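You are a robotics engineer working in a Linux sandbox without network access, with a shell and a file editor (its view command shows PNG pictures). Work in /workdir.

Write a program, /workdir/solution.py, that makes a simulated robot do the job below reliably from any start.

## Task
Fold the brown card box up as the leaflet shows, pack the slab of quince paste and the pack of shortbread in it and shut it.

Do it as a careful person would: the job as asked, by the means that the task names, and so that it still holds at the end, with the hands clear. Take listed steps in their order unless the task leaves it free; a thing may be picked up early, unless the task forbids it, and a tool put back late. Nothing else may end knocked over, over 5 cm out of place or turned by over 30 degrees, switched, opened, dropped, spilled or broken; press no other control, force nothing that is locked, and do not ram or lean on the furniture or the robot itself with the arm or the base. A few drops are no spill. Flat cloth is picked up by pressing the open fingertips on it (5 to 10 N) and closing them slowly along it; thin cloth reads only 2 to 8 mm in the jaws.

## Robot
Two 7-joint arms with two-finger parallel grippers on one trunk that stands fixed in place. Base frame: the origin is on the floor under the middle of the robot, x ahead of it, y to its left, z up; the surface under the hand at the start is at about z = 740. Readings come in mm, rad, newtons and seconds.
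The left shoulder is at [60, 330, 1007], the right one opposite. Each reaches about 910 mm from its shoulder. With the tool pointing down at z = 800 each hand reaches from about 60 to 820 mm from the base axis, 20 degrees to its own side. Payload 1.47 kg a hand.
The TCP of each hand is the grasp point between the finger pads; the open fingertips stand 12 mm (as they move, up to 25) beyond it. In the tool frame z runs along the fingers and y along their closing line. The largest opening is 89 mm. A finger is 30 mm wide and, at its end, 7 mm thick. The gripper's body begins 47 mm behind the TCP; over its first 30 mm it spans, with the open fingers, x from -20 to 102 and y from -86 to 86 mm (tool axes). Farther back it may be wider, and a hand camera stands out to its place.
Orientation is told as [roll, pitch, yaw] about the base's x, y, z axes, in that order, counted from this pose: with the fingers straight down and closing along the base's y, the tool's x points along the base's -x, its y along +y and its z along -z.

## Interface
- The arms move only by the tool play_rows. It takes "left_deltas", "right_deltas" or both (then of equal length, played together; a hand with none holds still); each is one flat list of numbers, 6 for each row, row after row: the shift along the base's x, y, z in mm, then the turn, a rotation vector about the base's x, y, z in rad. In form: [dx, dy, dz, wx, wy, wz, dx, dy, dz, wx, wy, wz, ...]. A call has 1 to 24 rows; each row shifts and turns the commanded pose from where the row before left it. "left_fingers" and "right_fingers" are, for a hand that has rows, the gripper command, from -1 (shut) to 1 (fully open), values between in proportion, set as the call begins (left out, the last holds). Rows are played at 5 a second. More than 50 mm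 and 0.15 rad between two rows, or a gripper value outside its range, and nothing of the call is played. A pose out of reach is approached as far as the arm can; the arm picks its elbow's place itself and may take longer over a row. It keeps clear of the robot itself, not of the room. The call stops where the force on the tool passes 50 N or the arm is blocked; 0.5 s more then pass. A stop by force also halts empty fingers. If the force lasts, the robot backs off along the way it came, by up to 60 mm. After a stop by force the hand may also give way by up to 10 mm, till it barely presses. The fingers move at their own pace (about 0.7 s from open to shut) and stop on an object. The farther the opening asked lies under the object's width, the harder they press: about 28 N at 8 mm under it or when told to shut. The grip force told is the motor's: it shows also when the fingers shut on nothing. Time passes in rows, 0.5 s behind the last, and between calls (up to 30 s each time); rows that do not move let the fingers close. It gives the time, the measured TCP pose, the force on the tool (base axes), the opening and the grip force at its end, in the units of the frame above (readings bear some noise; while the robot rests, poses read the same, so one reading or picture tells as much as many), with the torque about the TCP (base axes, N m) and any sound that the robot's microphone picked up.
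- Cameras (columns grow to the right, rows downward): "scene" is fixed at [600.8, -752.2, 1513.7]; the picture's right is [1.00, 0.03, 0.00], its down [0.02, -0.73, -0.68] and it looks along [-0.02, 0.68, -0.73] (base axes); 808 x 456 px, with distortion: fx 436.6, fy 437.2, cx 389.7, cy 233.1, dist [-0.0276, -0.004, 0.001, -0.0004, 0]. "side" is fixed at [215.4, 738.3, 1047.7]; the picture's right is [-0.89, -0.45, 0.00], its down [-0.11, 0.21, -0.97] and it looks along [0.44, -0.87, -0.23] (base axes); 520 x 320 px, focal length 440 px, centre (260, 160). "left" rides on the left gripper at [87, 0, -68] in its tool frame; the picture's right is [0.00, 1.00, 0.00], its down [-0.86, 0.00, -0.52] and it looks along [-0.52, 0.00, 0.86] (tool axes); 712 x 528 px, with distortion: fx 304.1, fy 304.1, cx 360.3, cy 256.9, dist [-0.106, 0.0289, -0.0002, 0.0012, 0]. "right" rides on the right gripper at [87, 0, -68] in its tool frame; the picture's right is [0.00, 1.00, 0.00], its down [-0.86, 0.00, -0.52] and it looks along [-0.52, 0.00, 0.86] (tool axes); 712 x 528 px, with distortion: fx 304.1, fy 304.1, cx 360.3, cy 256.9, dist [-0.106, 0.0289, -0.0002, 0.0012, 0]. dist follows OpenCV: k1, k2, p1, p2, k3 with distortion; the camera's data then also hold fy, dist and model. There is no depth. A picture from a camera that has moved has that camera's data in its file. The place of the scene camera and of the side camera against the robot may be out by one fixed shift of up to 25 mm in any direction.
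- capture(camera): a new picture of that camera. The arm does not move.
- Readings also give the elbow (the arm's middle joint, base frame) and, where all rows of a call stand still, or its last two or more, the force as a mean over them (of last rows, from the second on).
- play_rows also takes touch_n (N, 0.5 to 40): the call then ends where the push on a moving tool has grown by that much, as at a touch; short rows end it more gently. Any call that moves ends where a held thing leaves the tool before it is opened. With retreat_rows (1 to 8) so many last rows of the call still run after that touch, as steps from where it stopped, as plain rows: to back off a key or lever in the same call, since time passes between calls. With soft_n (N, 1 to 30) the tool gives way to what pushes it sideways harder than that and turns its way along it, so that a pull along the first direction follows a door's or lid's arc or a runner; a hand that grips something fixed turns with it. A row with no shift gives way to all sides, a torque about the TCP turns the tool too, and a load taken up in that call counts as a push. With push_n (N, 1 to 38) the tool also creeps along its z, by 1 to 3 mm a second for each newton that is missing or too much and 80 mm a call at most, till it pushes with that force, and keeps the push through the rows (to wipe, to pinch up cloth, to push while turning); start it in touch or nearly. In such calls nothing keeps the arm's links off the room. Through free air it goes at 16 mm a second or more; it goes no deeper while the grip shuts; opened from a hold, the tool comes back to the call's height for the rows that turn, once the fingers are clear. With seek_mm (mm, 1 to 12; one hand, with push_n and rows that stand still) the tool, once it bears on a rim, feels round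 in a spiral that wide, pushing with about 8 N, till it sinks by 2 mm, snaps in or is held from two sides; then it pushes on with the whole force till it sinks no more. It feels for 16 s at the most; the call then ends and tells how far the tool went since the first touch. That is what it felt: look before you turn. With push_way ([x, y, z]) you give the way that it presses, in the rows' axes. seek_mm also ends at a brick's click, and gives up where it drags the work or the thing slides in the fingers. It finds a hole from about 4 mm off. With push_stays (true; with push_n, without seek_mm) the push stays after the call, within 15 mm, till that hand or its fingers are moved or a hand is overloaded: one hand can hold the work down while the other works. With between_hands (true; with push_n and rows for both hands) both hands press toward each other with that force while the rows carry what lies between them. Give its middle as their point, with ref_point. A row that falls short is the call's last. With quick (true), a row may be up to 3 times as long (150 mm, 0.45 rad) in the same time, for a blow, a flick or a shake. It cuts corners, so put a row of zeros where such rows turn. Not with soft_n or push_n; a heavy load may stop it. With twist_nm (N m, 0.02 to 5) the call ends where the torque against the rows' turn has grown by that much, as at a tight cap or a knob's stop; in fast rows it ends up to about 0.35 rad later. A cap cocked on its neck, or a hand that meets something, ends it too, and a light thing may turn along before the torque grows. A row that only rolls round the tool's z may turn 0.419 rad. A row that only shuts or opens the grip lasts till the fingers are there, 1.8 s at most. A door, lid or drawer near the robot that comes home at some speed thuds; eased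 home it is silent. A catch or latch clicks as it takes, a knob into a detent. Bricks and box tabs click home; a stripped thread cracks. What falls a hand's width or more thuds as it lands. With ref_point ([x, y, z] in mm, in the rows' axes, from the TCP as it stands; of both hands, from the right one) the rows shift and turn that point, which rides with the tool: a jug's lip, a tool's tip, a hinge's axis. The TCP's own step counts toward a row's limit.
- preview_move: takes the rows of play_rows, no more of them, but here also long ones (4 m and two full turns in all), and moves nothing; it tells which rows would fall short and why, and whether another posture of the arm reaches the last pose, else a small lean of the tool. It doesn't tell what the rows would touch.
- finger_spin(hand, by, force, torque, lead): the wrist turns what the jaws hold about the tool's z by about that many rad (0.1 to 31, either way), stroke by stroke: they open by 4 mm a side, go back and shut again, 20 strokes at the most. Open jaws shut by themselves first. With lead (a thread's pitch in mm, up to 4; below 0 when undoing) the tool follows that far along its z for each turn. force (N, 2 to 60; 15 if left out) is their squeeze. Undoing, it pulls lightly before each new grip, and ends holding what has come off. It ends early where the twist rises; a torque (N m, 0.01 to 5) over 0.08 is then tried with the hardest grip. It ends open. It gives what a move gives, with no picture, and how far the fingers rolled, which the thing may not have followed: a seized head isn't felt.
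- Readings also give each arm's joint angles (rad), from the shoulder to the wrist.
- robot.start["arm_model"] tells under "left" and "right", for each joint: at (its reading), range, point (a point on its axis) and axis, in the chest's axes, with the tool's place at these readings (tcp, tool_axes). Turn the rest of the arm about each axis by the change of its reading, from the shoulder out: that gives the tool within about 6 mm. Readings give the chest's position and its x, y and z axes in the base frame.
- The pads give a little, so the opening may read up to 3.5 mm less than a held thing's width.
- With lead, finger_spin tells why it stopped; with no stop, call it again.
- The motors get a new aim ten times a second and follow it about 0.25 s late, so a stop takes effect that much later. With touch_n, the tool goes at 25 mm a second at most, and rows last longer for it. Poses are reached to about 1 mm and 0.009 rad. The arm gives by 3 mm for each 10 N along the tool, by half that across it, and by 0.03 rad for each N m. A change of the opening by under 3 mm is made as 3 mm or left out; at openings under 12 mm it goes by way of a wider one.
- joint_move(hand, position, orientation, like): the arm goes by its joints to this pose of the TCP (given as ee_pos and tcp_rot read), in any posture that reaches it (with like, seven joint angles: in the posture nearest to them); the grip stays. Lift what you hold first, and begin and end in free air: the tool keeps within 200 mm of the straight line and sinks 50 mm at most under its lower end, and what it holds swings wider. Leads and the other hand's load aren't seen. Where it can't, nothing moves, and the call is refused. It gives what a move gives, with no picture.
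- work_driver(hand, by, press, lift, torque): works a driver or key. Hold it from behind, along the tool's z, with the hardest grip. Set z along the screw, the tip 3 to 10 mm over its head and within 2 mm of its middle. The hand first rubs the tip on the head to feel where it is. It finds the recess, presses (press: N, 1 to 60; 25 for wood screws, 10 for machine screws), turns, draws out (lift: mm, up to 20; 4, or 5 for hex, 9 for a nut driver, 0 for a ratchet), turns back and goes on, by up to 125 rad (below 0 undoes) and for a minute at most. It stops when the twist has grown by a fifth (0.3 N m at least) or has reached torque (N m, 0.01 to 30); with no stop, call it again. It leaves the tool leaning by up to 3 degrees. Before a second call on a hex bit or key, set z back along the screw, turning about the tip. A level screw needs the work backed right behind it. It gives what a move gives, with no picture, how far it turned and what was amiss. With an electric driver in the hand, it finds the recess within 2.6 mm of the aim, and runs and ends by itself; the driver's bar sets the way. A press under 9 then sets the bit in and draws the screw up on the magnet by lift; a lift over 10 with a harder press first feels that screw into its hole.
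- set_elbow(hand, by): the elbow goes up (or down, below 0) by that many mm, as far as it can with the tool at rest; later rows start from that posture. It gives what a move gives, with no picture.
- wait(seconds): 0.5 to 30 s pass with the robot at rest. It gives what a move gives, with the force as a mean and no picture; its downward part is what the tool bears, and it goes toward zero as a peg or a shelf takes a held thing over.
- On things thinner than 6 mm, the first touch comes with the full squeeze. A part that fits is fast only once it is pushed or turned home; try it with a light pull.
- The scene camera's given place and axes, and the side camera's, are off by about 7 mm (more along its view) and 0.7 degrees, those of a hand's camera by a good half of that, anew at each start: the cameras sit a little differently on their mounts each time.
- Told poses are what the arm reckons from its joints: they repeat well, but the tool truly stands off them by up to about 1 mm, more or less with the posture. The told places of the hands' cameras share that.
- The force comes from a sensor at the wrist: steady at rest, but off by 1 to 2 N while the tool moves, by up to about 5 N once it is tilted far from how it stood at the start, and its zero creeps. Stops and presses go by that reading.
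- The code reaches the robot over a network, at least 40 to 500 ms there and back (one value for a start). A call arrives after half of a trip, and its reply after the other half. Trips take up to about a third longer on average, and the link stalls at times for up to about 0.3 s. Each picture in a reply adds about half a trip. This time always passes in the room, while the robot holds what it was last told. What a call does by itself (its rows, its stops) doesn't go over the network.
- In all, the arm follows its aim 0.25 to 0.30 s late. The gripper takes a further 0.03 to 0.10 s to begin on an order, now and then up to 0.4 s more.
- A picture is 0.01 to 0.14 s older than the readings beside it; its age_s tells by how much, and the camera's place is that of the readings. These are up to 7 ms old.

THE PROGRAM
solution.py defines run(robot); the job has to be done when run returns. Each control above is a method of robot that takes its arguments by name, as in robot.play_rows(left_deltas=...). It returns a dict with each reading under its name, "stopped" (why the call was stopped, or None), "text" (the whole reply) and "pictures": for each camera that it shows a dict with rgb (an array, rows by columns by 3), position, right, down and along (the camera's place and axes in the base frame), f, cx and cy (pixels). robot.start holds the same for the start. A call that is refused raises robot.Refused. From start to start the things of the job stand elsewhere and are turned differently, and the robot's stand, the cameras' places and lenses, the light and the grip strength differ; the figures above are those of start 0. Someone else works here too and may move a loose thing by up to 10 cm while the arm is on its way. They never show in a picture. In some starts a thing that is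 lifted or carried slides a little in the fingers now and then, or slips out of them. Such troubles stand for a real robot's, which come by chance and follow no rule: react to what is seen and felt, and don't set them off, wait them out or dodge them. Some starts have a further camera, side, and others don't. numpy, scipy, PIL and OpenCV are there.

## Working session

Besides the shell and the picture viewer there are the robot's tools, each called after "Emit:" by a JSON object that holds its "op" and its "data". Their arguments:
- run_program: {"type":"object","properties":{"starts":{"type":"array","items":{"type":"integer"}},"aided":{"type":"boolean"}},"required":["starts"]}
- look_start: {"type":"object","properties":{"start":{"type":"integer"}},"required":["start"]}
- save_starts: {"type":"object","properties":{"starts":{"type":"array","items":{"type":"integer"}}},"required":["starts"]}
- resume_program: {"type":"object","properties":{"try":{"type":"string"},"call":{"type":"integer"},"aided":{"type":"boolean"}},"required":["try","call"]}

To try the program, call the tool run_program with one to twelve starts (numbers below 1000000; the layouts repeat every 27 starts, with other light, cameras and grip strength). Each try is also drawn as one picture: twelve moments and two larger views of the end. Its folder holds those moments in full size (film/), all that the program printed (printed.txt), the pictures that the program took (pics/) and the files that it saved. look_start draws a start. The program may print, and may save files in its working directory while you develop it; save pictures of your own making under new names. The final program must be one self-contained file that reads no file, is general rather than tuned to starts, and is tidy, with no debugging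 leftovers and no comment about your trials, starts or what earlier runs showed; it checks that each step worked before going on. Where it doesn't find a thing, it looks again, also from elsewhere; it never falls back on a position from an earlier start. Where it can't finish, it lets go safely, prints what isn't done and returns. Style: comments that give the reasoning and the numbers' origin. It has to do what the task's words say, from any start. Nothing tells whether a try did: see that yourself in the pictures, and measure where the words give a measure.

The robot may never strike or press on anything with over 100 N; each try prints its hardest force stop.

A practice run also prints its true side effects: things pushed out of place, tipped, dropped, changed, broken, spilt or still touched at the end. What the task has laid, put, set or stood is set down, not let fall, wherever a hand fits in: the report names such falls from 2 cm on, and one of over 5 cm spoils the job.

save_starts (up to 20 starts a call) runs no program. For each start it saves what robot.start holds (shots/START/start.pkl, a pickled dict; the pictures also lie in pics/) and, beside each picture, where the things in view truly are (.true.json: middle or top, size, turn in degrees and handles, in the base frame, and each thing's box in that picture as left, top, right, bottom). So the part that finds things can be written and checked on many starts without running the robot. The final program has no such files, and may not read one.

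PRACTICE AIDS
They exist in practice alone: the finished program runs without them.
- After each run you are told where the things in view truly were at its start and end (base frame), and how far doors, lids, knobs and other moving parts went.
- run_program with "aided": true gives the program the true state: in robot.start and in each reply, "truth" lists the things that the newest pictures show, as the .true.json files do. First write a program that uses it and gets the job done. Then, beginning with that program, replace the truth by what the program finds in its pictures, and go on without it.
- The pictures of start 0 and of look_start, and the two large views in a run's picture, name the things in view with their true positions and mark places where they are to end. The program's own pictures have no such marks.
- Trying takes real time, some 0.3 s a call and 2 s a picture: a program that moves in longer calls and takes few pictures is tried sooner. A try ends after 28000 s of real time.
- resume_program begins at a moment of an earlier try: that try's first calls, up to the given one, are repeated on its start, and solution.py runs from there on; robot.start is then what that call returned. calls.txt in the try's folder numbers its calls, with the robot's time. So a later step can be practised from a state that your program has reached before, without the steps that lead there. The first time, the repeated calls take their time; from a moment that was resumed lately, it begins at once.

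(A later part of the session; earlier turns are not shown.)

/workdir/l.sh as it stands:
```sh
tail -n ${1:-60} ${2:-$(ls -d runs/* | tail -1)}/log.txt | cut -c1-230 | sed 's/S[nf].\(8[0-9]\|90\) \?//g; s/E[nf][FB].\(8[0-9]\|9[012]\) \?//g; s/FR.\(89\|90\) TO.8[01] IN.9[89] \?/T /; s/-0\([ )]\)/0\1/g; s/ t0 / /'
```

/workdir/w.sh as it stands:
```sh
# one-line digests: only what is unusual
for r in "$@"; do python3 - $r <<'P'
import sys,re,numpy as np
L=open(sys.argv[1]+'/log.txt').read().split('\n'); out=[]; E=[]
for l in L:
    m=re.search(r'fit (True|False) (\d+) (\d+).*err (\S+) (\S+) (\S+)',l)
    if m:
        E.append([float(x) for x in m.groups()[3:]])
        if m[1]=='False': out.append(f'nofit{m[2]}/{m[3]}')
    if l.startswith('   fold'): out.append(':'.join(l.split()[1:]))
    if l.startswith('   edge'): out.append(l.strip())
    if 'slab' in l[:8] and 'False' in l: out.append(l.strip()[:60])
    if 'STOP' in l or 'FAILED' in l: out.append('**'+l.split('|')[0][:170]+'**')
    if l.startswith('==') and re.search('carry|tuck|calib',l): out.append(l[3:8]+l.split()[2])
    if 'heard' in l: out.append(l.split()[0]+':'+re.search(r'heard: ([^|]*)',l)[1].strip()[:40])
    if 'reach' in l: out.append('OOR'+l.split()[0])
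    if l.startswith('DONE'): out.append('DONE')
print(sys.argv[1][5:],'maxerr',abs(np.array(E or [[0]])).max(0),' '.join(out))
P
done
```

Emit:
{"op": "run_program", "data": {"starts": [54,55,57,69], "aided": true}}

```text
start 54: the program ran to its end; ended at 951 s after 385 calls; force stops 0; side effects: none; picture: runs/059_start54/film.png
truly, at the start (base frame, mm): brown card box middle [608.0, -78.0, 741.0], turned 7.0 degrees; slab of quince paste middle [622.0, -420.0, 748.0], turned -53.0 degrees; brown card box inside top [608.0, -76.0, 743.0], turned 7.0 degrees; pack of shortbread middle [656.0, 320.0, 748.0], turned -168.0 degrees; brown card box left front ear middle [509.0, -204.0, 741.0], turned to -0.0 degrees (shut 90.0, open 0.0); brown card box left lid wing middle [477.0, 134.0, 741.0], turned to 0.0 degrees (shut 90.0, open 0.0); brown card box left back ear middle [481.0, 19.0, 741.0], turned to 0.0 degrees (shut 90.0, open 0.0); brown card box left side middle [495.0, -92.0, 741.0], turned to -0.0 degrees (shut 90.0, open 0.0); brown card box lid middle [580.0, 144.0, 741.0], turned to 0.0 degrees (shut 90.0, open 0.0); brown card box wall top middle [626.0, -222.0, 741.0], turned to -0.0 degrees (shut 90.0, open 0.0); brown card box front wall middle [622.0, -191.0, 741.0], turned to -0.0 degrees (shut 90.0, open 0.0); brown card box inner wall middle [630.0, -252.0, 741.0], turned to -0.0 degrees (shut 90.0, open 0.0); brown card box back wall middle [594.0, 36.0, 741.0], turned to -0.0 degrees (shut 90.0, open 0.0); brown card box lid flap middle [567.0, 247.0, 741.0], turned to 0.0 degrees (shut 90.0, open 0.0); brown card box right lid wing middle [682.0, 160.0, 741.0], turned to 0.0 degrees (shut 90.0, open 0.0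)
truly, at the end (base frame, mm): brown card box middle [562.0, -112.0, 741.0], turned -2.0 degrees; slab of quince paste middle [562.0, -142.0, 751.0], turned -2.0 degrees; brown card box inside top [562.0, -110.0, 743.0], turned -2.0 degrees; pack of shortbread middle [564.0, -73.0, 751.0], turned 178.0 degrees; brown card box wall top middle [560.0, -195.0, 797.0], turned to 80.4 degrees (shut 90.0, open 0.0); brown card box front wall middle [560.0, -198.0, 769.0], turned to 89.6 degrees (shut 90.0, open 0.0); brown card box inner wall middle [560.0, -191.0, 770.0], turned to 98.7 degrees (shut 90.0, open 0.0); brown card box left front ear middle [502.0, -193.0, 769.0], turned to 89.6 degrees (shut 90.0, open 0.0); brown card box lid flap middle [560.0, -187.0, 771.0], turned to 86.8 degrees (shut 90.0, open 0.0); brown card box right front ear middle [617.0, -197.0, 769.0], turned to 89.6 degrees (shut 90.0, open 0.0); brown card box lid middle [562.0, -105.0, 795.0], turned to 93.0 degrees (shut 90.0, open 0.0); brown card box left side middle [475.0, -109.0, 769.0], turned to 89.4 degrees (shut 90.0, open 0.0); brown card box left lid wing middle [481.0, -105.0, 774.0], turned to 90.7 degrees (shut 90.0, open 0.0); brown card box right lid wing middle [643.0, -110.0, 774.0], turned to 92.1 degrees (shut 90.0, open 0.0); brown card box right side middle [649.0, -114.0, 769.0], turned to 89.4 degrees (shut 90.0, open 0.0); brown card box back wall middle [565.0, -24.0, 769.0], turned to 87.8 degrees (shut 90.0, open 0.0)
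truly, parts that move: brown card box left front ear turns from 90 (shut) to 0 (open) degrees: -0 at the start, -6.8 to 142.9 on the way, 89.6 at the end; brown card box left lid wing turns from 90 (shut) to 0 (open) degrees: 0 at the start, 0 to 152.2 on the way, 90.7 at the end; brown card box left back ear turns from 90 (shut) to 0 (open) degrees: 0 at the start, -6.8 to 150 on the way, 89.8 at the end; brown card box left side turns from 90 (shut) to 0 (open) degrees: -0 at the start, -0 to 138 on the way, 89.4 at the end; brown card box lid turns from 90 (shut) to 0 (open) degrees: 0 at the start, -0.4 to 93 on the way, 93 at the end; brown card box wall top turns from 90 (shut) to 0 (open) degrees: -0 at the start, -0.1 to 93.4 on the way, 80.4 at the end; brown card box front wall turns from 90 (shut) to 0 (open) degrees: -0 at the start, -0 to 90.9 on the way, 89.6 at the end; brown card box inner wall turns from 90 (shut) to 0 (open) degrees: -0 at the start, -0.4 to 109.7 on the way, 98.7 at the end

start 55: the program ran to its end; ended at 618 s after 249 calls; force stops 0; side effects: none; picture: runs/059_start55/film.png
truly, at the start (base frame, mm): brown card box middle [572.0, -37.0, 741.0], turned -7.0 degrees; slab of quince paste middle [650.0, -476.0, 748.0], turned 33.0 degrees; brown card box inside top [572.0, -36.0, 743.0], turned -7.0 degrees; pack of shortbread middle [545.0, 409.0, 748.0], turned -76.0 degrees; brown card box inner wall middle [550.0, -212.0, 741.0], turned to -0.0 degrees (shut 90.0, open 0.0); brown card box wall top middle [553.0, -182.0, 741.0], turned to -0.0 degrees (shut 90.0, open 0.0); brown card box front wall middle [557.0, -151.0, 741.0], turned to -0.0 degrees (shut 90.0, open 0.0); brown card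 box right front ear middle [671.0, -163.0, 741.0], turned to -0.0 degrees (shut 90.0, open 0.0); brown card box left front ear middle [444.0, -135.0, 741.0], turned to -0.0 degrees (shut 90.0, open 0.0); brown card box right side middle [685.0, -52.0, 741.0], turned to -0.0 degrees (shut 90.0, open 0.0); brown card box left back ear middle [472.0, 88.0, 741.0], turned to 0.0 degrees (shut 90.0, open 0.0); brown card box left lid wing middle [497.0, 200.0, 741.0], turned to 0.0 degrees (shut 90.0, open 0.0); brown card box left side middle [458.0, -23.0, 741.0], turned to -0.0 degrees (shut 90.0, open 0.0); brown card box back wall middle [586.0, 76.0, 741.0], turned to -0.0 degrees (shut 90.0, open 0.0); brown card box lid middle [599.0, 184.0, 741.0], turned to 0.0 degrees (shut 90.0, open 0.0); brown card box right back ear middle [699.0, 60.0, 741.0], turned to 0.0 degrees (shut 90.0, open 0.0)
truly, at the end (base frame, mm): brown card box middle [512.0, -116.0, 741.0], turned 0.0 degrees; slab of quince paste middle [650.0, -476.0, 748.0], turned 33.0 degrees; brown card box inside top [512.0, -114.0, 743.0], turned 0.0 degrees; pack of shortbread middle [547.0, 429.0, 748.0], turned -76.0 degrees; brown card box left back ear middle [450.0, -32.0, 774.0], turned to 89.0 degrees (shut 90.0, open 0.0); brown card box right back ear middle [575.0, -31.0, 774.0], turned to 87.2 degrees (shut 90.0, open 0.0); brown card box right front ear middle [574.0, -202.0, 774.0], turned to 85.0 degrees (shut 90.0, open 0.0); brown card box left front ear middle [449.0, -201.0, 774.0], turned to 85.3 degrees (shut 90.0, open 0.0); brown card box inner wall middle [512.0, -288.0, 757.0], turned to 0.8 degrees (shut 90.0, open 0.0); brown card box left side middle [421.0, -116.0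, 769.0], turned to 79.5 degrees (shut 90.0, open 0.0); brown card box right side middle [604.0, -116.0, 769.0], turned to 80.0 degrees (shut 90.0, open 0.0); brown card box wall top middle [512.0, -261.0, 743.0], turned to 25.7 degrees (shut 90.0, open 0.0); brown card box front wall middle [512.0, -230.0, 742.0], turned to 0.0 degrees (shut 90.0, open 0.0); brown card box back wall middle [513.0, -2.0, 741.0], turned to -0.0 degrees (shut 90.0, open 0.0); brown card box lid middle [513.0, 107.0, 741.0], turned to -0.0 degrees (shut 90.0, open 0.0); brown card box left lid wing middle [409.0, 111.0, 742.0], turned to 0.2 degrees (shut 90.0, open 0.0)
truly, parts that move: brown card box inner wall turns from 90 (shut) to 0 (open) degrees: -0 at the start, -0.7 to 14.7 on the way, 0.8 at the end; brown card box wall top turns from 90 (shut) to 0 (open) degrees: -0 at the start, -0 to 57.2 on the way, 25.7 at the end; brown card box front wall turns from 90 (shut) to 0 (open) degrees: -0 at the start, -0.1 to 8 on the way, 0 at the end; brown card box right front ear turns from 90 (shut) to 0 (open) degrees: -0 at the start, -2.7 to 143.1 on the way, 85 at the end; brown card box left front ear turns from 90 (shut) to 0 (open) degrees: -0 at the start, -2.3 to 148.6 on the way, 85.3 at the end; brown card box right side turns from 90 (shut) to 0 (open) degrees: -0 at the start, -0 to 135.8 on the way, 80 at the end; brown card box left back ear turns from 90 (shut) to 0 (open) degrees: 0 at the start, -2.2 to 150.6 on the way, 89 at the end; brown card box left lid wing turns from 90 (shut) to 0 (open) degrees: 0 at the start, 0 to 0.2 on the way, 0.2 at the end
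FAILED the front wall could not be raised

start 57: the program ran to its end; ended at 899 s after 379 calls; force stops 0; side effects: none; picture: runs/059_start57/film.png
truly, at the start (base frame, mm): brown card box middle [613.0, -29.0, 741.0], turned -7.0 degrees; slab of quince paste middle [636.0, -435.0, 748.0], turned 22.0 degrees; brown card box inside top [613.0, -28.0, 743.0], turned -7.0 degrees; pack of shortbread middle [639.0, 388.0, 748.0], turned 81.0 degrees; brown card box inner wall middle [593.0, -204.0, 741.0], turned to -0.0 degrees (shut 90.0, open 0.0); brown card box wall top middle [596.0, -174.0, 741.0], turned to -0.0 degrees (shut 90.0, open 0.0); brown card box front wall middle [600.0, -143.0, 741.0], turned to -0.0 degrees (shut 90.0, open 0.0); brown card box left front ear middle [487.0, -128.0, 741.0], turned to -0.0 degrees (shut 90.0, open 0.0); brown card box right front ear middle [713.0, -154.0, 741.0], turned to -0.0 degrees (shut 90.0, open 0.0); brown card box left side middle [499.0, -16.0, 741.0], turned to -0.0 degrees (shut 90.0, open 0.0); brown card box right side middle [726.0, -42.0, 741.0], turned to -0.0 degrees (shut 90.0, open 0.0); brown card box back wall middle [626.0, 84.0, 741.0], turned to -0.0 degrees (shut 90.0, open 0.0); brown card box left back ear middle [512.0, 95.0, 741.0], turned to 0.0 degrees (shut 90.0, open 0.0); brown card box right back ear middle [739.0, 70.0, 741.0], turned to 0.0 degrees (shut 90.0, open 0.0)
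truly, at the end (base frame, mm): brown card box middle [562.0, -109.0, 741.0], turned -4.0 degrees; slab of quince paste middle [564.0, -135.0, 751.0], turned -3.0 degrees; brown card box inside top [562.0, -108.0, 743.0], turned -4.0 degrees; pack of shortbread middle [567.0, -71.0, 751.0], turned -3.0 degrees; brown card box wall top middle [557.0, -193.0, 797.0], turned to 81.1 degrees (shut 90.0, open 0.0); brown card box front wall middle [557.0, -196.0, 769.0], turned to 89.6 degrees (shut 90.0, open 0.0); brown card box inner wall middle [557.0, -189.0, 770.0], turned to 98.1 degrees (shut 90.0, open 0.0); brown card box left front ear middle [500.0, -189.0, 769.0], turned to 89.6 degrees (shut 90.0, open 0.0); brown card box lid flap middle [557.0, -185.0, 770.0], turned to 87.3 degrees (shut 90.0, open 0.0); brown card box right front ear middle [614.0, -196.0, 769.0], turned to 89.6 degrees (shut 90.0, open 0.0); brown card box lid middle [562.0, -103.0, 795.0], turned to 92.7 degrees (shut 90.0, open 0.0); brown card box left lid wing middle [481.0, -101.0, 773.0], turned to 91.9 degrees (shut 90.0, open 0.0); brown card box left side middle [475.0, -104.0, 769.0], turned to 89.4 degrees (shut 90.0, open 0.0); brown card box right lid wing middle [644.0, -111.0, 773.0], turned to 90.9 degrees (shut 90.0, open 0.0); brown card box right side middle [649.0, -115.0, 769.0], turned to 89.4 degrees (shut 90.0, open 0.0); brown card box back wall middle [567.0, -22.0, 769.0], turned to 88.5 degrees (shut 90.0, open 0.0)
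truly, parts that move: brown card box inner wall turns from 90 (shut) to 0 (open) degrees: -0 at the start, -0.9 to 109.8 on the way, 98.1 at the end; brown card box wall top turns from 90 (shut) to 0 (open) degrees: -0 at the start, -0 to 94.2 on the way, 81.1 at the end; brown card box front wall turns from 90 (shut) to 0 (open) degrees: -0 at the start, -0 to 90.8 on the way, 89.6 at the end; brown card box left front ear turns from 90 (shut) to 0 (open) degrees: -0 at the start, -2.2 to 142.7 on the way, 89.6 at the end; brown card box right front ear turns from 90 (shut) to 0 (open) degrees: -0 at the start, -2.6 to 142.3 on the way, 89.6 at the end; brown card box left side turns from 90 (shut) to 0 (open) degrees: -0 at the start, -0 to 135.5 on the way, 89.4 at the end; brown card box right side turns from 90 (shut) to 0 (open) degrees: -0 at the start, -0 to 135.8 on the way, 89.4 at the end; brown card box back wall turns from 90 (shut) to 0 (open) degrees: -0 at the start, -1.9 to 90.5 on the way, 88.5 at the end

start 69: the program ran to its end; ended at 653 s after 259 calls; force stops 1, the hardest at 50 N; side effects: none; picture: runs/059_start69/film.png
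truly, at the start (base frame, mm): brown card box middle [602.0, -15.0, 741.0], turned 165.0 degrees; slab of quince paste middle [614.0, -429.0, 748.0], turned -144.0 degrees; brown card box inside top [601.0, -17.0, 743.0], turned 165.0 degrees; pack of shortbread middle [652.0, 403.0, 748.0], turned 131.0 degrees; brown card box left lid wing middle [644.0, -261.0, 741.0], turned to 0.0 degrees (shut 90.0, open 0.0); brown card box lid middle [544.0, -231.0, 741.0], turned to 0.0 degrees (shut 90.0, open 0.0); brown card box inner wall middle [647.0, 155.0, 741.0], turned to -0.0 degrees (shut 90.0, open 0.0); brown card box left back ear middle [683.0, -153.0, 741.0], turned to 0.0 degrees (shut 90.0, open 0.0); brown card box back wall middle [572.0, -126.0, 741.0], turned to -0.0 degrees (shut 90.0, open 0.0); brown card box wall top middle [639.0, 125.0, 741.0], turned to -0.0 degrees (shut 90.0, open 0.0); brown card box lid flap middle [518.0, -332.0, 741.0], turned to 0.0 degrees (shut 90.0, open 0.0); brown card box right front ear middle [520.0, 123.0, 741.0], turned to -0.0 degrees (shut 90.0, open 0.0); brown card box front wall middle [631.0, 95.0, 741.0], turned to -0.0 degrees (shut 90.0, open 0.0); brown card box right lid wing middle [443.0, -208.0, 741.0], turned to 0.0 degrees (shut 90.0, open 0.0); brown card box right back ear middle [462.0, -95.0, 741.0], turned to 0.0 degrees (shut 90.0, open 0.0); brown card box left side middle [712.0, -44.0, 741.0], turned to -0.0 degrees (shut 90.0, open 0.0)
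truly, at the end (base frame, mm): brown card box middle [567.0, 109.0, 741.0], turned -180.0 degrees; slab of quince paste middle [614.0, -429.0, 748.0], turned -144.0 degrees; brown card box inside top [567.0, 107.0, 743.0], turned -180.0 degrees; pack of shortbread middle [652.0, 428.0, 748.0], turned 131.0 degrees; brown card box lid flap middle [569.0, -192.0, 851.0], turned to 16.9 degrees (shut 90.0, open 0.0); brown card box lid middle [568.0, -102.0, 799.0], turned to 2.0 degrees (shut 90.0, open 0.0); brown card box right lid wing middle [465.0, -105.0, 801.0], turned to 0.4 degrees (shut 90.0, open 0.0); brown card box wall top middle [567.0, 192.0, 797.0], turned to 80.7 degrees (shut 90.0, open 0.0); brown card box left lid wing middle [672.0, -104.0, 801.0], turned to 0.3 degrees (shut 90.0, open 0.0); brown card box right front ear middle [509.0, 192.0, 770.0], turned to 89.6 degrees (shut 90.0, open 0.0); brown card box inner wall middle [567.0, 188.0, 770.0], turned to 98.4 degrees (shut 90.0, open 0.0); brown card box front wall middle [567.0, 195.0, 769.0], turned to 89.6 degrees (shut 90.0, open 0.0); brown card box left front ear middle [625.0, 192.0, 770.0], turned to 89.6 degrees (shut 90.0, open 0.0); brown card box right side middle [480.0, 108.0, 769.0], turned to 88.8 degrees (shut 90.0, open 0.0); brown card box left side middle [654.0, 109.0, 769.0], turned to 88.7 degrees (shut 90.0, open 0.0); brown card box right back ear middle [510.0, 24.0, 770.0], turned to 87.9 degrees (shut 90.0, open 0.0)
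truly, parts that move: brown card box left lid wing turns from 90 (shut) to 0 (open) degrees: 0 at the start, 0 to 0.3 on the way, 0.3 at the end; brown card box lid turns from 90 (shut) to 0 (open) degrees: 0 at the start, -0.3 to 14.1 on the way, 2 at the end; brown card box inner wall turns from 90 (shut) to 0 (open) degrees: -0 at the start, -0 to 109.7 on the way, 98.4 at the end; brown card box left back ear turns from 90 (shut) to 0 (open) degrees: 0 at the start, -2.5 to 148.7 on the way, 88.8 at the end; brown card box back wall turns from 90 (shut) to 0 (open) degrees: -0 at the start, -1.1 to 90.4 on the way, 23.9 at the end; brown card box wall top turns from 90 (shut) to 0 (open) degrees: -0 at the start, -0 to 98.1 on the way, 80.7 at the end; brown card box lid flap turns from 90 (shut) to 0 (open) degrees: 0 at the start, -1.4 to 59.1 on the way, 16.9 at the end; brown card box right front ear turns from 90 (shut) to 0 (open) degrees: -0 at the start, -4.8 to 143 on the way, 89.6 at the end
FAILED the box was lost from sight
```

```bash
cd /workdir; sh w.sh runs/059*; sh l.sh 300 runs/059_start55 | sed -n '/== fold_front/,$p' | cut -c1-190 | head -64
```

```text
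059_start54 maxerr [2.  2.1 0.8] edge 454.0 calib43 Sf:82.2:0.39 Sn:82.8:0.42 EnF:87.8:0.45 EfF:86.0:0.44 EfB:90.2:0.48 EnB:90.8:0.42 TO:40.0:26.00 tuck_184 198:click, click BA:24.0:36.00 nofit38/82 Wf:91.8:0.37 Wn:91.3:0.45 FL:64.7:41.50 carry318 carry337 nofit55/196 BA:12.9:55.00 tuck_372 LI:89.9:54.00 DONE
059_start55 maxerr [3.9 2.7 1.1] edge 406.0 calib50 Sf:81.6:0.38 nofit5/30 Sn:83.4:0.36 EnF:85.9:0.43 EfF:89.9:0.43 EfB:90.9:0.43 EnB:88.1:0.46 TO:0.0:13.00 TO:0.0:21.00 TO:0.0:28.00 **FAILED the front wall could not be raised**
059_start57 maxerr [3.4 2.3 1. ] edge 454.0 calib30 Sf:81.6:0.38 nofit5/33 Sn:83.5:0.39 EnF:87.5:0.39 EfF:88.1:0.47 EfB:87.2:0.45 EnB:87.9:0.46 TO:41.4:27.00 tuck_172 191:click, click BA:25.0:48.50 nofit58/120 nofit37/108 Wf:91.4:0.34 Wn:93.2:0.43 FL:64.0:42.00 carry312 carry331 BA:13.2:65.00 tuck_366 LI:90.1:122.00 DONE
059_start69 maxerr [3.  1.7 1. ] edge 458.0 calib31 Sf:82.1:0.40 nofit13/18 Sn:84.8:0.39 EnF:89.4:0.44 EfF:87.1:0.47 EfB:89.5:0.45 EnB:85.1:0.44 TO:40.9:26.00 tuck_174 **184 tuck_inner_wall:1112 F(1 -81 13) f(-0 -1 0) w16 Hf(-0 1 2) STOP stopped in row 4 (right hand): the force on the tool passed  ** 195:click, click BA:24.0:14.00 nofit18/62 nofit14/40 nofit14/52 **FAILED the box was lost from sight**
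== fold_front 160 407s
161 hold:923 H(1 25 98) f(0 0 0) w0  | 514 -114 0 
   fit True 77 78 moved 0.3 1.5 0.1 err 0.3 -0.4 -0.0 
163 hold:932 H(0 25 17) f(0 0 0) w0  
164 hold:933 H(0 25 9) f(0 0 1) w0 TOUCH 
165 hold:935 H(-1 25 8) f(-1 0 28) w0  
166 prise:957 Hf(-1 0 28) F(0 -163 80) f(0 0 0) w89  
167 brace:944 H(-1 25 8) f(1 5 28) w0  
   fit True 97 118 moved -0.1 -0.9 -0.5 err 0.2 -1.1 -0.5 
169 meet_edge:950 Hf(1 6 29) F(0 -163 -4) f(0 0 0) w89  
170 meet_edge:951 Hf(1 6 29) F(0 -163 -9) f(0 0 0) w89 TOUCH 
171 meet_edge:952 Hf(1 5 28) F(0 -155 -10) f(0 0 0) w89  
172 prise:962 Hf(1 6 28) F(0 -155 -9) f(1 -12 0) w89  
173 prise:964 Hf(1 6 28) F(0 -138 34) f(-1 -7 3) w89  | 514 -114 0 FR=4 TO=27 IN=15 
174 prise:966 Hf(1 6 28) F(0 -157 35) f(0 0 0) w89  | 514 -114 0 TO=7 
175 brace:944 H(-1 26 8) f(1 2 28) w0  
176 meet_edge:950 Hf(1 2 27) F(0 -163 -5) f(0 0 0) w89  
177 meet_edge:951 Hf(1 2 28) F(0 -163 -10) f(0 0 0) w89 TOUCH 
178 meet_edge:952 Hf(1 2 28) F(0 -156 -9) f(1 0 0) w89  
179 raise_front:1062 Hf(1 2 27) F(0 -128 54) f(0 -1 0) w89  | 514 -114 0 TO=8 
180 raise_front:1069 Hf(1 2 28) F(1 -104 66) f(0 -1 0) w89  
181 raise_front:1071 Hf(1 2 27) F(0 -133 55) f(0 -1 0) w30  
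182 raise_front:1072 Hf(1 2 27) F(0 -69 50) f(0 0 0) w30  
183 raise_front:1073 Hf(1 2 27)  
== crease_wall_top 183 454s
184 crease_wall_top:1082 Hf(1 2 28) F(0 -80 48) f(0 0 0) w30  
185 crease_wall_top:1083 Hf(1 2 27) F(0 -86 48) f(0 0 0) w16  
186 crease_wall_top:1084 Hf(1 2 27) F(1 -140 8) f(-1 0 2) w16  
187 crease_wall_top:1085 Hf(1 2 27) Ff(-1 0 3)  
188 crease_wall_top:1086 Hf(1 2 27) F(0 -136 36) f(0 0 0) w16  
189 crease_wall_top:1087 Hf(1 2 27) F(1 -137 36) f(0 0 0) w60  
190 crease_wall_top:1088 Hf(1 2 27) F(0 -135 120) f(0 0 0) w60  
   fold TO 0.0 13.00
192 prise:957 Hf(0 2 27) F(0 -163 80) f(0 0 0) w89  
193 brace:944 H(-1 25 8) f(0 6 27) w0  
   fit True 74 120 moved 0.8 -1.2 0.0 err 1.2 -1.8 -0.3 
195 meet_edge:950 Hf(0 6 27) F(-1 -163 -5) f(0 0 0) w89  
196 meet_edge:951 Hf(0 6 27) F(0 -163 -9) f(0 0 0) w89 TOUCH | 514 -115 0 TO=8 
197 meet_edge:952 Hf(0 6 27) F(0 -155 -9) f(0 0 0) w89  
198 prise:962 Hf(0 6 27) F(0 -153 -9) f(0 -11 1) w89  
199 prise:964 Hf(1 6 27) F(0 -127 35) f(0 -5 3) w89  | 514 -115 0 TO=45 IN=14 
200 prise:966 Hf(1 6 27) F(1 -147 34) f(0 0 0) w89  | 514 -115 0 TO=18 
201 brace:944 H(-2 26 8) f(-1 2 28) w0  
202 meet_edge:950 Hf(-1 2 28) F(1 -163 -4) f(0 0 0) w89  
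203 meet_edge:951 Hf(-1 2 28) F(-1 -163 -10) f(0 0 0) w89 TOUCH 
204 meet_edge:952 Hf(-1 2 28) F(-1 -157 -10) f(0 0 1) w89  
205 raise_front:1062 Hf(-1 2 28) F(0 -129 54) f(0 0 0) w89  
206 raise_front:1069 Hf(-1 2 28) F(0 -105 67) f(0 -1 0) w89  
207 raise_front:1071 Hf(-1 2 28) F(0 -133 55) f(0 -1 0) w30  
208 raise_front:1072 Hf(-1 2 28) F(0 -69 50) f(0 0 0) w30  
209 raise_front:1073 Hf(-1 2 28)  
== crease_wall_top 209 518s
210 crease_wall_top:1082 Hf(-1 2 28) F(0 -80 48) f(0 0 0) w30  
211 crease_wall_top:1083 Hf(-1 2 28) F(0 -86 49) f(0 0 0) w16  
212 crease_wall_top:1084 Hf(-1 2 28) F(0 -141 8) f(-1 0 2) w16  
213 crease_wall_top:1085 Hf(-1 2 28) Ff(-1 0 1)  
214 crease_wall_top:1086 Hf(-1 2 28) F(1 -136 35) f(0 0 0) w16  
215 crease_wall_top:1087 Hf(-1 2 28) F(0 -137 36) f(0 0 0) w60  
216 crease_wall_top:1088 Hf(-1 2 28) F(0 -135 120) f(-1 0 0) w60  
   fold TO 0.0 21.00
218 prise:957 Hf(-1 2 28) F(0 -163 80) f(0 0 0) w88  
219 brace:944 H(-1 26 8) f(-1 7 29) w0  
   fit True 68 120 moved 0.4 0.0 -0.2 err 1.4 -1.3 -0.6 
221 meet_edge:950 Hf(0 7 29) F(0 -163 -5) f(0 1 0) w88  
```

```bash
cd /workdir && sh l.sh 300 runs/059_start69 | sed -n '/== tuck_inner/,$p' | cut -c1-190
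```

```text
== tuck_inner_wall 174 467s
175 tuck_inner_wall:1105 F(1 -178 110) f(0 -1 0) w42 Hf(0 3 29)  
176 tuck_inner_wall:1106 F(-1 -156 54) f(0 -1 0) w42 Hf(0 2 28)  | 567 110 0 FR=30 TO=60 IN=3 Sf=79 
177 tuck_inner_wall:1107 F(0 -77 64) f(2 -2 2) w42 Hf(0 3 29)  | 567 110 0 FR=83 TO=62 IN=5 EnF=93 Sf=79 EfF=94 
178 tuck_inner_wall:1108 F(0 -68 54) f(-1 1 8) w43 Hf(0 3 28)  | 567 110 0 FR=91 TO=72 IN=12 EnF=108 EfF=110 
179 tuck_inner_wall:1109 F(1 -68 13) f(1 -1 5) w42 Hf(0 2 28)  | 567 110 0 FR=90 TO=98 IN=44 
180 tuck_inner_wall:1109 F(0 -68 5) f(0 -1 3) w42 Hf(0 2 28)  | 567 110 0 FR=90 TO=98 IN=44 
181 tuck_inner_wall:1112 F(-1 -75 5) f(1 0 -2) w29 Hf(0 2 28) LEFT | 567 110 0 FR=89 TO=97 IN=62 
182 tuck_inner_wall:1112 F(-1 -74 5) f(1 -2 -5) w29 Hf(0 3 29)  | 567 110 0 FR=89 TO=96 IN=62 
183 tuck_inner_wall:1112 F(-1 -78 6) f(0 -2 -4) w22 Hf(-1 3 30)  | 567 110 0 t1 FR=89 TO=81 IN=86 
184 tuck_inner_wall:1112 F(1 -81 13) f(0 -1 0) w16 Hf(0 1 2) STOP stopped in row 4 (right hand): the force on the tool passed  | 566 109 0 FR=90 TO=70 IN=109 
185 tuck_inner_wall:1112 H(-3 22 8) f(-1 1 28) w0  | 567 109 0 FR=90 TO=70 IN=109 
186 tuck_inner_wall:1112 F(-1 -82 12) f(0 0 0) w16 Hf(-1 1 28)  
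187 tuck_inner_wall:1112 F(-1 -83 12) f(-2 2 -1) w11 Hf(-1 1 28)  
188 tuck_inner_wall:1112 F(-1 -84 12) f(-2 2 1) w9 Hf(0 1 28)  | 567 110 0 FR=90 TO=70 IN=110 
189 tuck_inner_wall:1114 F(-1 -84 12) f(-2 0 29) w9 Hf(1 0 27)  | 567 110 0 FR=90 TO=72 IN=108 
190 tuck_inner_wall:1115 F(-1 -84 12) f(0 0 0) w30 Hf(0 1 28)  | 567 110 0 FR=90 TO=75 IN=104 
191 tuck_inner_wall:1116 F(-5 -85 88) f(0 0 0) w30 Hf(0 1 28)  | 567 110 0 FR=90 TO=76 IN=103 
   fit True 105 155 moved -2.1 1.7 -0.2 err -0.8 0.6 0.0 
== press_tabs_home 192 505s
193 press_tabs_home:1123 F(-3 -82 64) f(0 0 0) w0 Hf(0 1 28)  
194 press_tabs_home:1125 F(-1 -82 59) f(0 0 0) w0 Hf(0 0 28) TOUCH | 567 110 0 FR=90 TO=80 IN=100 
195 press_tabs_home:1128 F(-1 -82 59) f(1 0 10) w0 Hf(0 1 28) heard: click, click  | 567 110 0 T 
196 press_tabs_home:1129 F(-1 -82 118) f(0 0 0) w0 Hf(0 1 28)  
197 park:912 F(-20 -310 200) f(0 0 0) w0 Hf(0 1 28)  
198 fold_front:1150 H(0 24 119) f(0 0 0) w0  | 567 109 0 T 
== raise_back_wall 198 520s
199 park:912 H(-21 450 200) f(1 -1 0) w0  | 567 109 0 T 
200 hold:923 F(0 165 99) f(0 0 0) w30  | 567 109 0 T 
   fit True 106 111 moved 0.8 -1.7 0.1 err 0.2 -1.0 -0.0 
202 hold:932 F(-1 166 19) f(0 0 0) w30  
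203 hold:933 F(0 165 10) f(0 0 0) w30 TOUCH 
204 hold:935 F(-1 165 9) f(0 0 34) w32  
205 prise:957 Ff(0 0 34) H(0 312 81) f(0 1 1) w89  
206 brace:944 F(-1 165 9) f(0 -7 35) w32  
   fit True 102 107 moved 0.6 0.8 -0.0 err 0.1 -0.2 0.0 
208 meet_edge:950 Ff(-1 -7 35) H(-1 314 -5) f(0 0 0) w89  
209 meet_edge:951 Ff(-1 -7 35) H(0 313 -9) f(1 0 0) w89 TOUCH 
210 meet_edge:952 Ff(-1 -7 35) H(0 305 -9) f(-1 3 0) w89  
211 prise:962 Ff(-1 -7 36) H(1 305 -10) f(0 17 0) w89  
212 prise:964 Ff(0 -7 35) H(1 282 30) f(-4 10 11) w89  | 567 109 0 T FL=59 
213 prise:966 Ff(-1 -7 35) H(2 302 30) f(1 0 0) w89  | 567 109 0 T FL=27 
214 brace:944 F(-2 166 9) f(0 -3 34) w32  
215 raise_back_wall:1200 F(-3 166 43) f(0 -1 0) w29 LEFT 
216 raise_back_wall:1200 F(-1 166 129) f(0 0 0) w29  
217 hold:923 F(0 -88 148) f(-1 0 0) w29  | 567 109 0 T FL=27 
   fit True 96 106 moved -0.3 -1.3 -0.2 err 0.5 -1.5 -0.3 
219 hold:932 F(0 -86 66) f(0 0 1) w29  
220 hold:933 F(0 -88 58) f(0 0 0) w29 TOUCH 
221 hold:935 F(0 -88 57) f(-1 -1 20) w30  
== lift_lid 221 569s
222 lift_lid:1175 Ff(0 -1 19) H(0 346 80) f(-1 -1 -1) w36  | 567 109 0 T FL=27 
   fit True 240 286 moved 2.5 2.3 -0.7 err 3.0 0.9 -1.0 
224 lift_lid:1177 Ff(1 -1 19) H(0 347 23) f(0 0 0) w36  
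225 lift_lid:1178 Ff(0 -2 19) H(-10 311 70) f(1 1 0) w36  | 567 109 0 t1 T LI=5 FL=30 
226 lift_lid:1178 Ff(0 -2 19) H(-31 301 92) f(1 2 0) w36  | 567 109 0 t1 T LI=8 FL=30 
227 lift_lid:1185 Ff(0 -1 19) H(-31 303 92) f(0 3 0) w3  | 567 109 0 T LI=13 FL=24 
228 lift_lid:1186 Ff(0 -1 19) H(-33 43 233) f(-4 2 2) w3  | 568 109 1 T BA=90 LI=14 
229 lift_lid:1187 Ff(1 -1 18) Hf(-3 1 2)  
230 lift_lid:1188 Ff(0 -1 20) H(-28 298 109) f(0 4 3) w3  | 568 109 0 T BA?90 LI=3 FL=25 
231 lift_lid:1189 Ff(1 -2 19) H(-28 298 108) f(0 0 0) w40  | 568 109 0 T BA?90 FL=17 
232 lift_lid:1190 Ff(1 -2 19) H(-32 344 168) f(1 0 0) w40  | 568 109 0 T BA?90 FL=17 
   fold BA 24.0 14.00
234 park:912 Ff(1 -2 19) H(-19 449 199) f(1 0 1) w40  | 568 109 0 T BA=24 FL=17 
235 raise_back_wall:1205 F(-4 -87 145) f(1 0 0) w29  | 567 109 0 T BA=24 FL=17 
== fold_wings_and_flap 235 605s
236 hold:923 F(0 115 81) f(0 0 0) w89  | 567 109 0 T BA=24 FL=17 
   fit False 18 62 moved 0.0 0.0 0.0 err 2.1 1.7 -1.0 
238 survey:773 F(-51 -139 370) f(0 0 0) w89 H(-46 361 370) f(1 0 0) w40  | 567 109 0 T BA?24 FL=17 
   fit True 456 469 moved -0.8 -2.3 0.8 err 1.4 -0.6 -0.1 
   slab slab True 0.90 612 -427 36 true 614 -429 748 -144.0 tilt 0
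   slab pack True 0.75 652 428 130 true 652 428 748 131.0 tilt 0
241 park:912 H(-20 449 200) f(0 0 0) w40  | 567 109 0 T BA=24 FL=17 
242 hold:923 F(0 115 80) f(0 0 0) w89  | 567 109 0 T BA=24 FL=17 
   fit False 14 40 moved 0.0 0.0 0.0 err 1.4 -0.6 -0.2 
244 survey:773 F(-49 -143 369) f(0 0 0) w89 H(-49 359 370) f(1 1 0) w40  | 567 109 0 T BA?24 FL=17 
   fit True 439 452 moved -0.4 0.0 0.1 err 1.1 -0.5 -0.1 
   slab slab True 0.89 613 -428 36 true 614 -429 748 -144.0 tilt 0
   slab pack True 0.75 652 428 131 true 652 428 748 131.0 tilt 0
247 park:912 H(-21 450 199) f(0 0 0) w40  | 567 109 0 T BA=24 FL=17 
248 hold:923 F(1 115 81) f(0 0 0) w89  | 567 109 0 T BA=24 FL=17 
   fit False 14 52 moved 0.0 0.0 0.0 err 1.0 -0.5 -0.1 
250 survey:773 F(-48 -143 369) f(0 0 0) w89 H(-49 358 370) f(1 1 0) w40  | 567 109 0 T BA?24 FL=17 
   fit True 449 462 moved 0.2 -0.0 -0.0 err 1.3 -0.6 -0.1 
   slab slab True 0.90 613 -428 36 true 614 -429 748 -144.0 tilt 0
   slab pack True 0.75 652 428 131 true 652 428 748 131.0 tilt 0
253 park:912 H(-20 450 200) f(0 0 0) w40  | 567 109 0 T BA=24 FL=17 
FAILED the box was lost from sight
254 F(-48 -143 370) f(0 0 0) w89  
255 F(-48 -143 370) f(0 0 0) w89  
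256 F(-48 -143 370) f(0 0 0) w89  
257 H(-20 450 200) f(0 0 0) w40  
258 H(-20 450 200) f(0 0 0) w50  
259 H(-21 450 261) f(0 0 0) w50  | 567 109 0 T BA?24 FL=17 
```

```bash
cd /workdir && for r in runs/059_start5[457] runs/059_start69 runs/055* runs/051* runs/050* runs/049*; do echo $r; sh l.sh 900 $r | sed -n '/== fold_front/,/== crease_wall/p' | grep -E 'prise:|meet_edge|raise_front|fit' | sed -E 's/Hf\([^)]*\) //; s/\| [0-9]+ -?[0-9]+ -?[0-9]+//; s/w89//; s/^[0-9]+ [a-z_]+:[0-9]+ //; s/ +/ /g; s/fit True [0-9]+ [0-9]+ moved [-0-9. ]+//; s/S[nf].7[0-9]//g' | sed -n '2p;5p;6p;7p;8p;11p;12p;13p' | tr '\n' ';' | cut -c1-420; echo; done
```

```text
runs/059_start54
F(0 -162 81) f(0 0 0) ;F(-1 -163 -9) f(0 0 0) TOUCH ;F(0 -157 -9) f(0 -1 2) ;F(0 -155 -9) f(1 -10 0) ;F(0 -137 35) f(-1 -7 3) TO=30 IN=15  ;F(0 -163 -8) f(0 0 0) TOUCH ;F(1 -155 -8) f(0 0 0) ;F(0 -128 55) f(0 -3 -1) FR=21 TO=24 IN=9  ;

runs/059_start55
F(0 -163 80) f(0 0 0) ;F(0 -163 -9) f(0 0 0) TOUCH ;F(0 -155 -10) f(0 0 0) ;F(0 -155 -9) f(1 -12 0) ;F(0 -138 34) f(-1 -7 3) FR=4 TO=27 IN=15 ;F(0 -163 -10) f(0 0 0) TOUCH ;F(0 -156 -9) f(1 0 0) ;F(0 -128 54) f(0 -1 0) TO=8 ;

runs/059_start57
F(-1 -162 80) f(-1 0 0) ;F(0 -163 -10) f(1 0 0) TOUCH ;F(1 -155 -10) f(0 -3 0) ;F(1 -155 -10) f(0 -11 0) ;F(0 -135 35) f(-1 -7 3) TO=34 IN=15   ;F(0 -163 -10) f(1 0 2) TOUCH ;F(0 -154 -10) f(-1 -2 0) ;F(0 -126 54) f(0 -3 0) FR=21 TO=27 IN=8   ;

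runs/059_start69
F(-1 -162 80) f(0 0 0) ;F(1 -163 -9) f(-1 0 2) TOUCH ;F(1 -156 -9) f(0 -3 1) ;F(1 -156 -9) f(1 -11 0) ;F(1 -136 35) f(-2 -7 4) TO=35 IN=15  ;F(0 -163 -9) f(0 0 0) TOUCH ;F(0 -154 -8) f(1 -3 0) ;F(0 -126 55) f(0 -2 -1) FR=21 TO=28 IN=9  ;

runs/055_start33
F(0 -164 80) f(0 0 0) ;F(-1 -163 -9) f(0 0 0) TOUCH ;F(0 -156 -9) f(0 0 1) ;F(0 -155 -9) f(1 -10 0) ;F(0 -137 35) f(0 -7 3) FR=2 TO=30 IN=16  ;F(-1 -163 -9) f(0 0 0) TOUCH ;F(0 -156 -9) f(0 0 0) ;F(0 -129 55) f(-1 -2 0) FR=20 TO=24 IN=10  ;

runs/055_start35
F(0 -163 80) f(0 0 0) ;F(0 -163 -9) f(0 0 0) TOUCH ;F(0 -157 -9) f(0 -4 0) ;F(0 -157 -9) f(1 -10 0) ;F(0 -138 35) f(-2 -7 3) TO=32 IN=15 ;F(0 -163 -9) f(0 0 0) TOUCH ;F(0 -156 -9) f(0 -1 0) ;F(0 -129 55) f(0 -2 0) FR=22 TO=25 IN=8 ;

runs/055_start39
F(0 -161 80) f(0 0 0) ;F(0 -163 -9) f(0 0 0) TOUCH ;F(0 -156 -9) f(0 -2 0) ;F(0 -156 -9) f(1 -11 0) ;F(1 -136 35) f(-2 -6 3) TO=35 IN=15 ;F(-1 -163 -9) f(0 0 0) TOUCH ;F(0 -154 -9) f(0 -1 0) ;F(0 -128 55) f(0 -2 0) FR=21 TO=28 IN=8 ;

runs/055_start45
F(0 -163 80) f(0 0 0) ;F(0 -162 -10) f(0 0 0) TOUCH ;F(0 -156 -9) f(1 -4 0) ;F(1 -156 -10) f(0 -13 0) ;F(0 -136 34) f(-1 -7 3) TO=33 IN=15   ;F(-1 -163 -10) f(0 0 0) TOUCH ;F(0 -154 -10) f(0 -1 0) ;F(0 -126 54) f(0 -2 -1) FR=20 TO=28 IN=10   ;

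runs/051_start31
F(0 -162 80) f(0 0 0) ;F(0 -164 -9) f(0 0 0) TOUCH ;F(0 -156 -9) f(0 -4 0) ;F(0 -156 -10) f(0 -12 0) ;F(0 -139 34) f(-1 -7 3) FR=3 TO=27 IN=16 ;F(0 -163 -9) f(0 0 0) TOUCH ;F(0 -155 -9) f(0 -3 0) ;F(0 -127 55) f(-1 -2 -1) FR=24 TO=22 IN=11 ;

runs/051_start33

runs/051_start39
F(0 -162 80) f(0 0 0) ;F(0 -163 -10) f(0 0 0) TOUCH ;F(0 -156 -10) f(0 -3 1) ;F(0 -156 -10) f(0 -10 1) ;F(0 -137 35) f(0 -7 3) TO=33 IN=15 ;F(0 -163 -9) f(0 0 0) TOUCH ;F(1 -155 -9) f(0 -3 0) ;F(0 -126 54) f(-1 -2 0) FR=23 TO=26 IN=8 ;

runs/051_start45
F(1 -163 81) f(0 0 0) w88  ;F(0 -163 -9) f(0 0 1) TOUCH  ;F(0 -156 -9) f(-1 -1 0) ;F(1 -155 -10) f(-1 -11 0)  ;F(0 -135 35) f(0 -6 3) TO=36 IN=15  ;F(1 -162 -9) f(0 0 0) w88 TOUCH ;F(1 -153 -9) f(0 -1 0) w88 ;F(0 -126 54) f(-1 -3 0) FR=20 TO=29 IN=8  ;

runs/051_start46
F(-1 -162 80) f(0 0 0) ;F(0 -164 -9) f(0 0 1) TOUCH ;F(0 -156 -9) f(0 -2 0) ;F(0 -155 -9) f(0 -11 0) ;F(0 -137 35) f(-1 -7 3) TO=30 IN=15 ;F(0 -163 -10) f(0 0 0) TOUCH ;F(0 -155 -9) f(0 -1 0) ;F(0 -127 54) f(-1 -2 0) FR=23 TO=23 IN=8 ;

runs/051_start52
F(1 -163 81) f(0 0 0) ;F(0 -163 -9) f(0 0 0) TOUCH ;F(0 -155 -9) f(-1 -3 0) ;F(0 -155 -10) f(0 -12 0) ;F(-1 -137 33) f(-2 -7 3) TO=33 IN=16 ;F(0 -162 -9) f(0 0 0) TOUCH ;F(0 -154 -9) f(0 0 0) ;F(0 -128 55) f(-1 -2 0) FR=20 TO=25 IN=10 ;

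runs/050_start26
F(0 -162 80) f(0 -1 0) ;F(0 -163 -9) f(0 0 0) TOUCH ;F(1 -156 -9) f(-1 -2 1) ;F(1 -156 -9) f(1 -11 0) ;F(1 -136 35) f(-2 -6 3) TO=34 IN=15 ;F(0 -164 -9) f(0 0 0) TOUCH ;F(0 -155 -9) f(0 0 0) ;F(0 -128 55) f(0 -1 -1) FR=21 TO=27 IN=8 ;

runs/050_start7
F(0 -163 80) f(0 0 0) w88 ;F(0 -163 -9) f(0 0 0) w88 TOUCH ;F(0 -156 -9) f(1 -3 0) ;F(0 -155 -9) f(0 -11 1) ;F(0 -135 34) f(-1 -6 3) TO=34 IN=16  ;F(0 -164 -9) f(1 0 0) w88 TOUCH ;F(0 -155 -9) f(0 0 1) ;F(0 -128 55) f(0 -2 -1) FR=21 TO=26 IN=9  ;

runs/049_start23
F(0 -162 -4) f(0 0 0) ;F(1 -156 -9) f(0 -11 0) ;F(1 -140 33) f(-1 -8 3) FR=3 TO=26 IN=15 ;F(0 -160 33) f(0 0 0) TO=6 ;F(1 -162 -5) f(0 0 0) ;F(0 -127 55) f(0 -3 0) FR=21 TO=24 IN=12 ;F(1 -107 67) f(0 -3 -1) FR=31 TO=18 IN=6 ;F(0 -134 55) f(0 0 -1) w30 FR=35 TO=12 ;
```

```bash
cd /workdir && cat geom.py | head -60; ls runs/059_start69/pics | tail -12; cat data.py
```

```text
import numpy as np, cv2
from scipy.spatial import ConvexHull
from scipy.spatial.transform import Rotation as Rot
from PIL import Image
A=lambda *a:np.array(a,float)
R0=np.diag([-1.,1,-1])
rx=lambda d:Rot.from_euler('x',d,degrees=True).as_matrix()
ry=lambda d:Rot.from_euler('y',d,degrees=True).as_matrix()
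rz=lambda d:Rot.from_euler('z',d,degrees=True).as_matrix()
def tipz(w): return np.sqrt(55**2-(w/2-9)**2)-29.7
def sym(p): return p+[(-u,v) for u,v in p[::-1]]
PAN={'base':(None,None,None,sym([(86.6,-86.6),(86.6,86.6)])),
 'FW':('base',(0,-86.6),(-1,0),sym([(86.6,-141.5),(86.6,-86.6)])),'WT':('FW',(0,-141.5),(-1,0),sym([(82,-148.6),(82,-141.5)])),
 'IW':('WT',(0,-148.6),(-1,0),sym([(79,-201),(82,-148.6)])),'BW':('base',(0,86.6),(1,0),sym([(86.6,86.6),(86.6,141.5)])),
 'L':('BW',(0,141.5),(1,0),sym([(82,141.5),(82,304.6)])),'LF':('L',(0,304.6),(1,0),sym([(77,304.6),(65,351)]))}
for n,s in(('L',-1),('R',1)):
    m=lambda P:[(s*u,v) for u,v in P]
    PAN[n+'S']=('base',(s*86.6,0),(0,-s),m([(86.6,-83.2),(141.5,-83.2),(141.5,83.2),(86.6,83.2)]))
    for e,t in(('FE',-1),('BE',1)): PAN[n+e]=(n+'S',(0,t*83.2),(t,0),m([(89,t*83.2),(140,t*83.2),(140,t*123),(130,t*142),(89,t*142)]))
    PAN[n+'LW']=('L',(s*82,0),(0,-s),m([(82,148),(92,155),(108,174),(125,200),(125,281),(82,298)]))
def frames(ang):
    F={}
    for k,(par,o,a,P) in PAN.items():
        if par is None: F[k]=(np.eye(3),A(0,0,1.5)); continue
        R,p=F[par];o=A(*o,0);Q=Rot.from_rotvec(np.radians(ang.get(k,0))*A(*a,0)).as_matrix()
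        F[k]=(R@Q,p+R@(o-Q@o))
    return F
def box(ang):
    return {k:np.array([(u,v,z) for u,v in PAN[k][3] for z in(-1.5,1.5)])@R.T+p for k,(R,p) in frames(ang).items()}
def cub(x,y,z): return np.array([(a,b,c) for a in x for b in y for c in z],float)
def cyl(r,z,c=(0,0)): return np.array([(c[0]+r*np.cos(t),c[1]+r*np.sin(t),k) for t in np.arange(12)*np.pi/6 for k in z])
def grip(p,R,w,name='h',tip=25):
    """p: point `tip` mm beyond the TCP"""
    t=tipz(w);h=w/2;G={}
    for s,n in((1,'+'),(-1,'-')):
        pr=lambda x,P:np.array([(a,s*y,z) for y,z in P for a in(-x,x)])
        G['pad'+n]=pr(15,[(h,t),(h+7,t),(h+12,t-38),(h,t-38)])
        G['fing'+n]=pr(13,[(h+4,t-38),(h+12,t-30),(h+33,t-58),(h+30,t-68),(h+5,t-52)])
        G['knuck'+n]=pr(8,[(h+20,t-57),(h+33,t-58),(min(86,h+52),t-72),(min(86,h+52),t-82),(38,-98),(28,-90)])
        G['inner'+n]=pr(14,[(h+5,t-46),(h+16,t-44),(26,-78),(14,-76)])
    G['body']=np.vstack([cub((-20,20),(-32,32),(-47,)),cub((-33,33),(-50,50),(-95,)),cyl(38,(-150,))])
    G['wrist']=cyl(42,(-150,-290)); G['cam']=cub((70,102),(-13,13),(-84,-50)); G['black']=cub((-60,-33),(-25,25),(-78,-126))
    G['stalk']=np.vstack([cub((76,84),(-5,5),(-80,-72)),cub((30,38),(-5,5),(-120,-110))])
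    return {name+k:(V-A(0,0,tip))@R.T+p for k,V in G.items()}
def samp(V):
    H=ConvexHull(V);E={tuple(sorted((s[i],s[(i+1)%3]))) for s in H.simplices for i in range(3)}
    return np.vstack([np.linspace(V[a],V[b],int(np.linalg.norm(V[a]-V[b])/2)+2) for a,b in E]),H.equations
def clear(X,Y,lim=12):
    SX={k:samp(V) for k,V in X.items()};SY={k:samp(V) for k,V in Y.items()};out=[]
    for a,(P,E) in SX.items():
        for b,(Q,F) in SY.items():
            if (np.maximum(P.min(0)-Q.max(0),Q.min(0)-P.max(0))>lim).any(): continue
            d=min((P@F[:,:3].T+F[:,3]).max(1).min(),(Q@E[:,:3].T+E[:,3]).max(1).min())
            if d<lim: out.append((round(float(d),1),a,b))
    return sorted(out)
def low(X): return sorted((round(float(V[:,2].min()),1),k) for k,V in X.items())[:4]
def draw(parts,az,el,c=(0,0,50),s=1.2,W=560,H=420):
    M=rx(el-90)@rz(az);im=np.full((H,W,3),235,'u1');zb=np.full((H,W),-1e9);yy,xx=np.mgrid[:H,:W]
    for k,V in parts.items():
        col=A(200,150,100) if k in PAN else A(90,120,220) if k[0]=='l' else A(90,190,110) if k[0]=='r' else A(200,80,80)
284_left.json
284_left.png
286_left.json
286_left.png
287_right.json
287_right.png
290_left.json
290_left.png
292_left.json
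292_left.png
293_right.json
293_right.png
import json,glob,numpy as np,cv2
from PIL import Image
exec(open('p1.py').read()+open('p2.py').read()+open('p3.py').read())
def pics(run):
    fs=[f for f in sorted(glob.glob(f'{run}/pics/*.png')) if '/000_' not in f]
    ms=[json.loads(l) for l in open(f'{run}/meta.jsonl')]
    fs=fs[len(fs)-len(ms):] if len(fs)>len(ms) else fs
    for f,m in zip(fs,ms):
        m['file']=f; yield m
def data(m):
    d=json.load(open(m['file'][:-3]+'json')); d['rgb']=np.array(Image.open(m['file']).convert('RGB')); return d
def tbox(m):
    b=Box(m['place'],m['mirror']); b.folds.update(fo(m['folds'])); return b
def fo(f): return dict(zip([n for n in PANELS if len(f)>15 or n[0]!='tab'],f))
```

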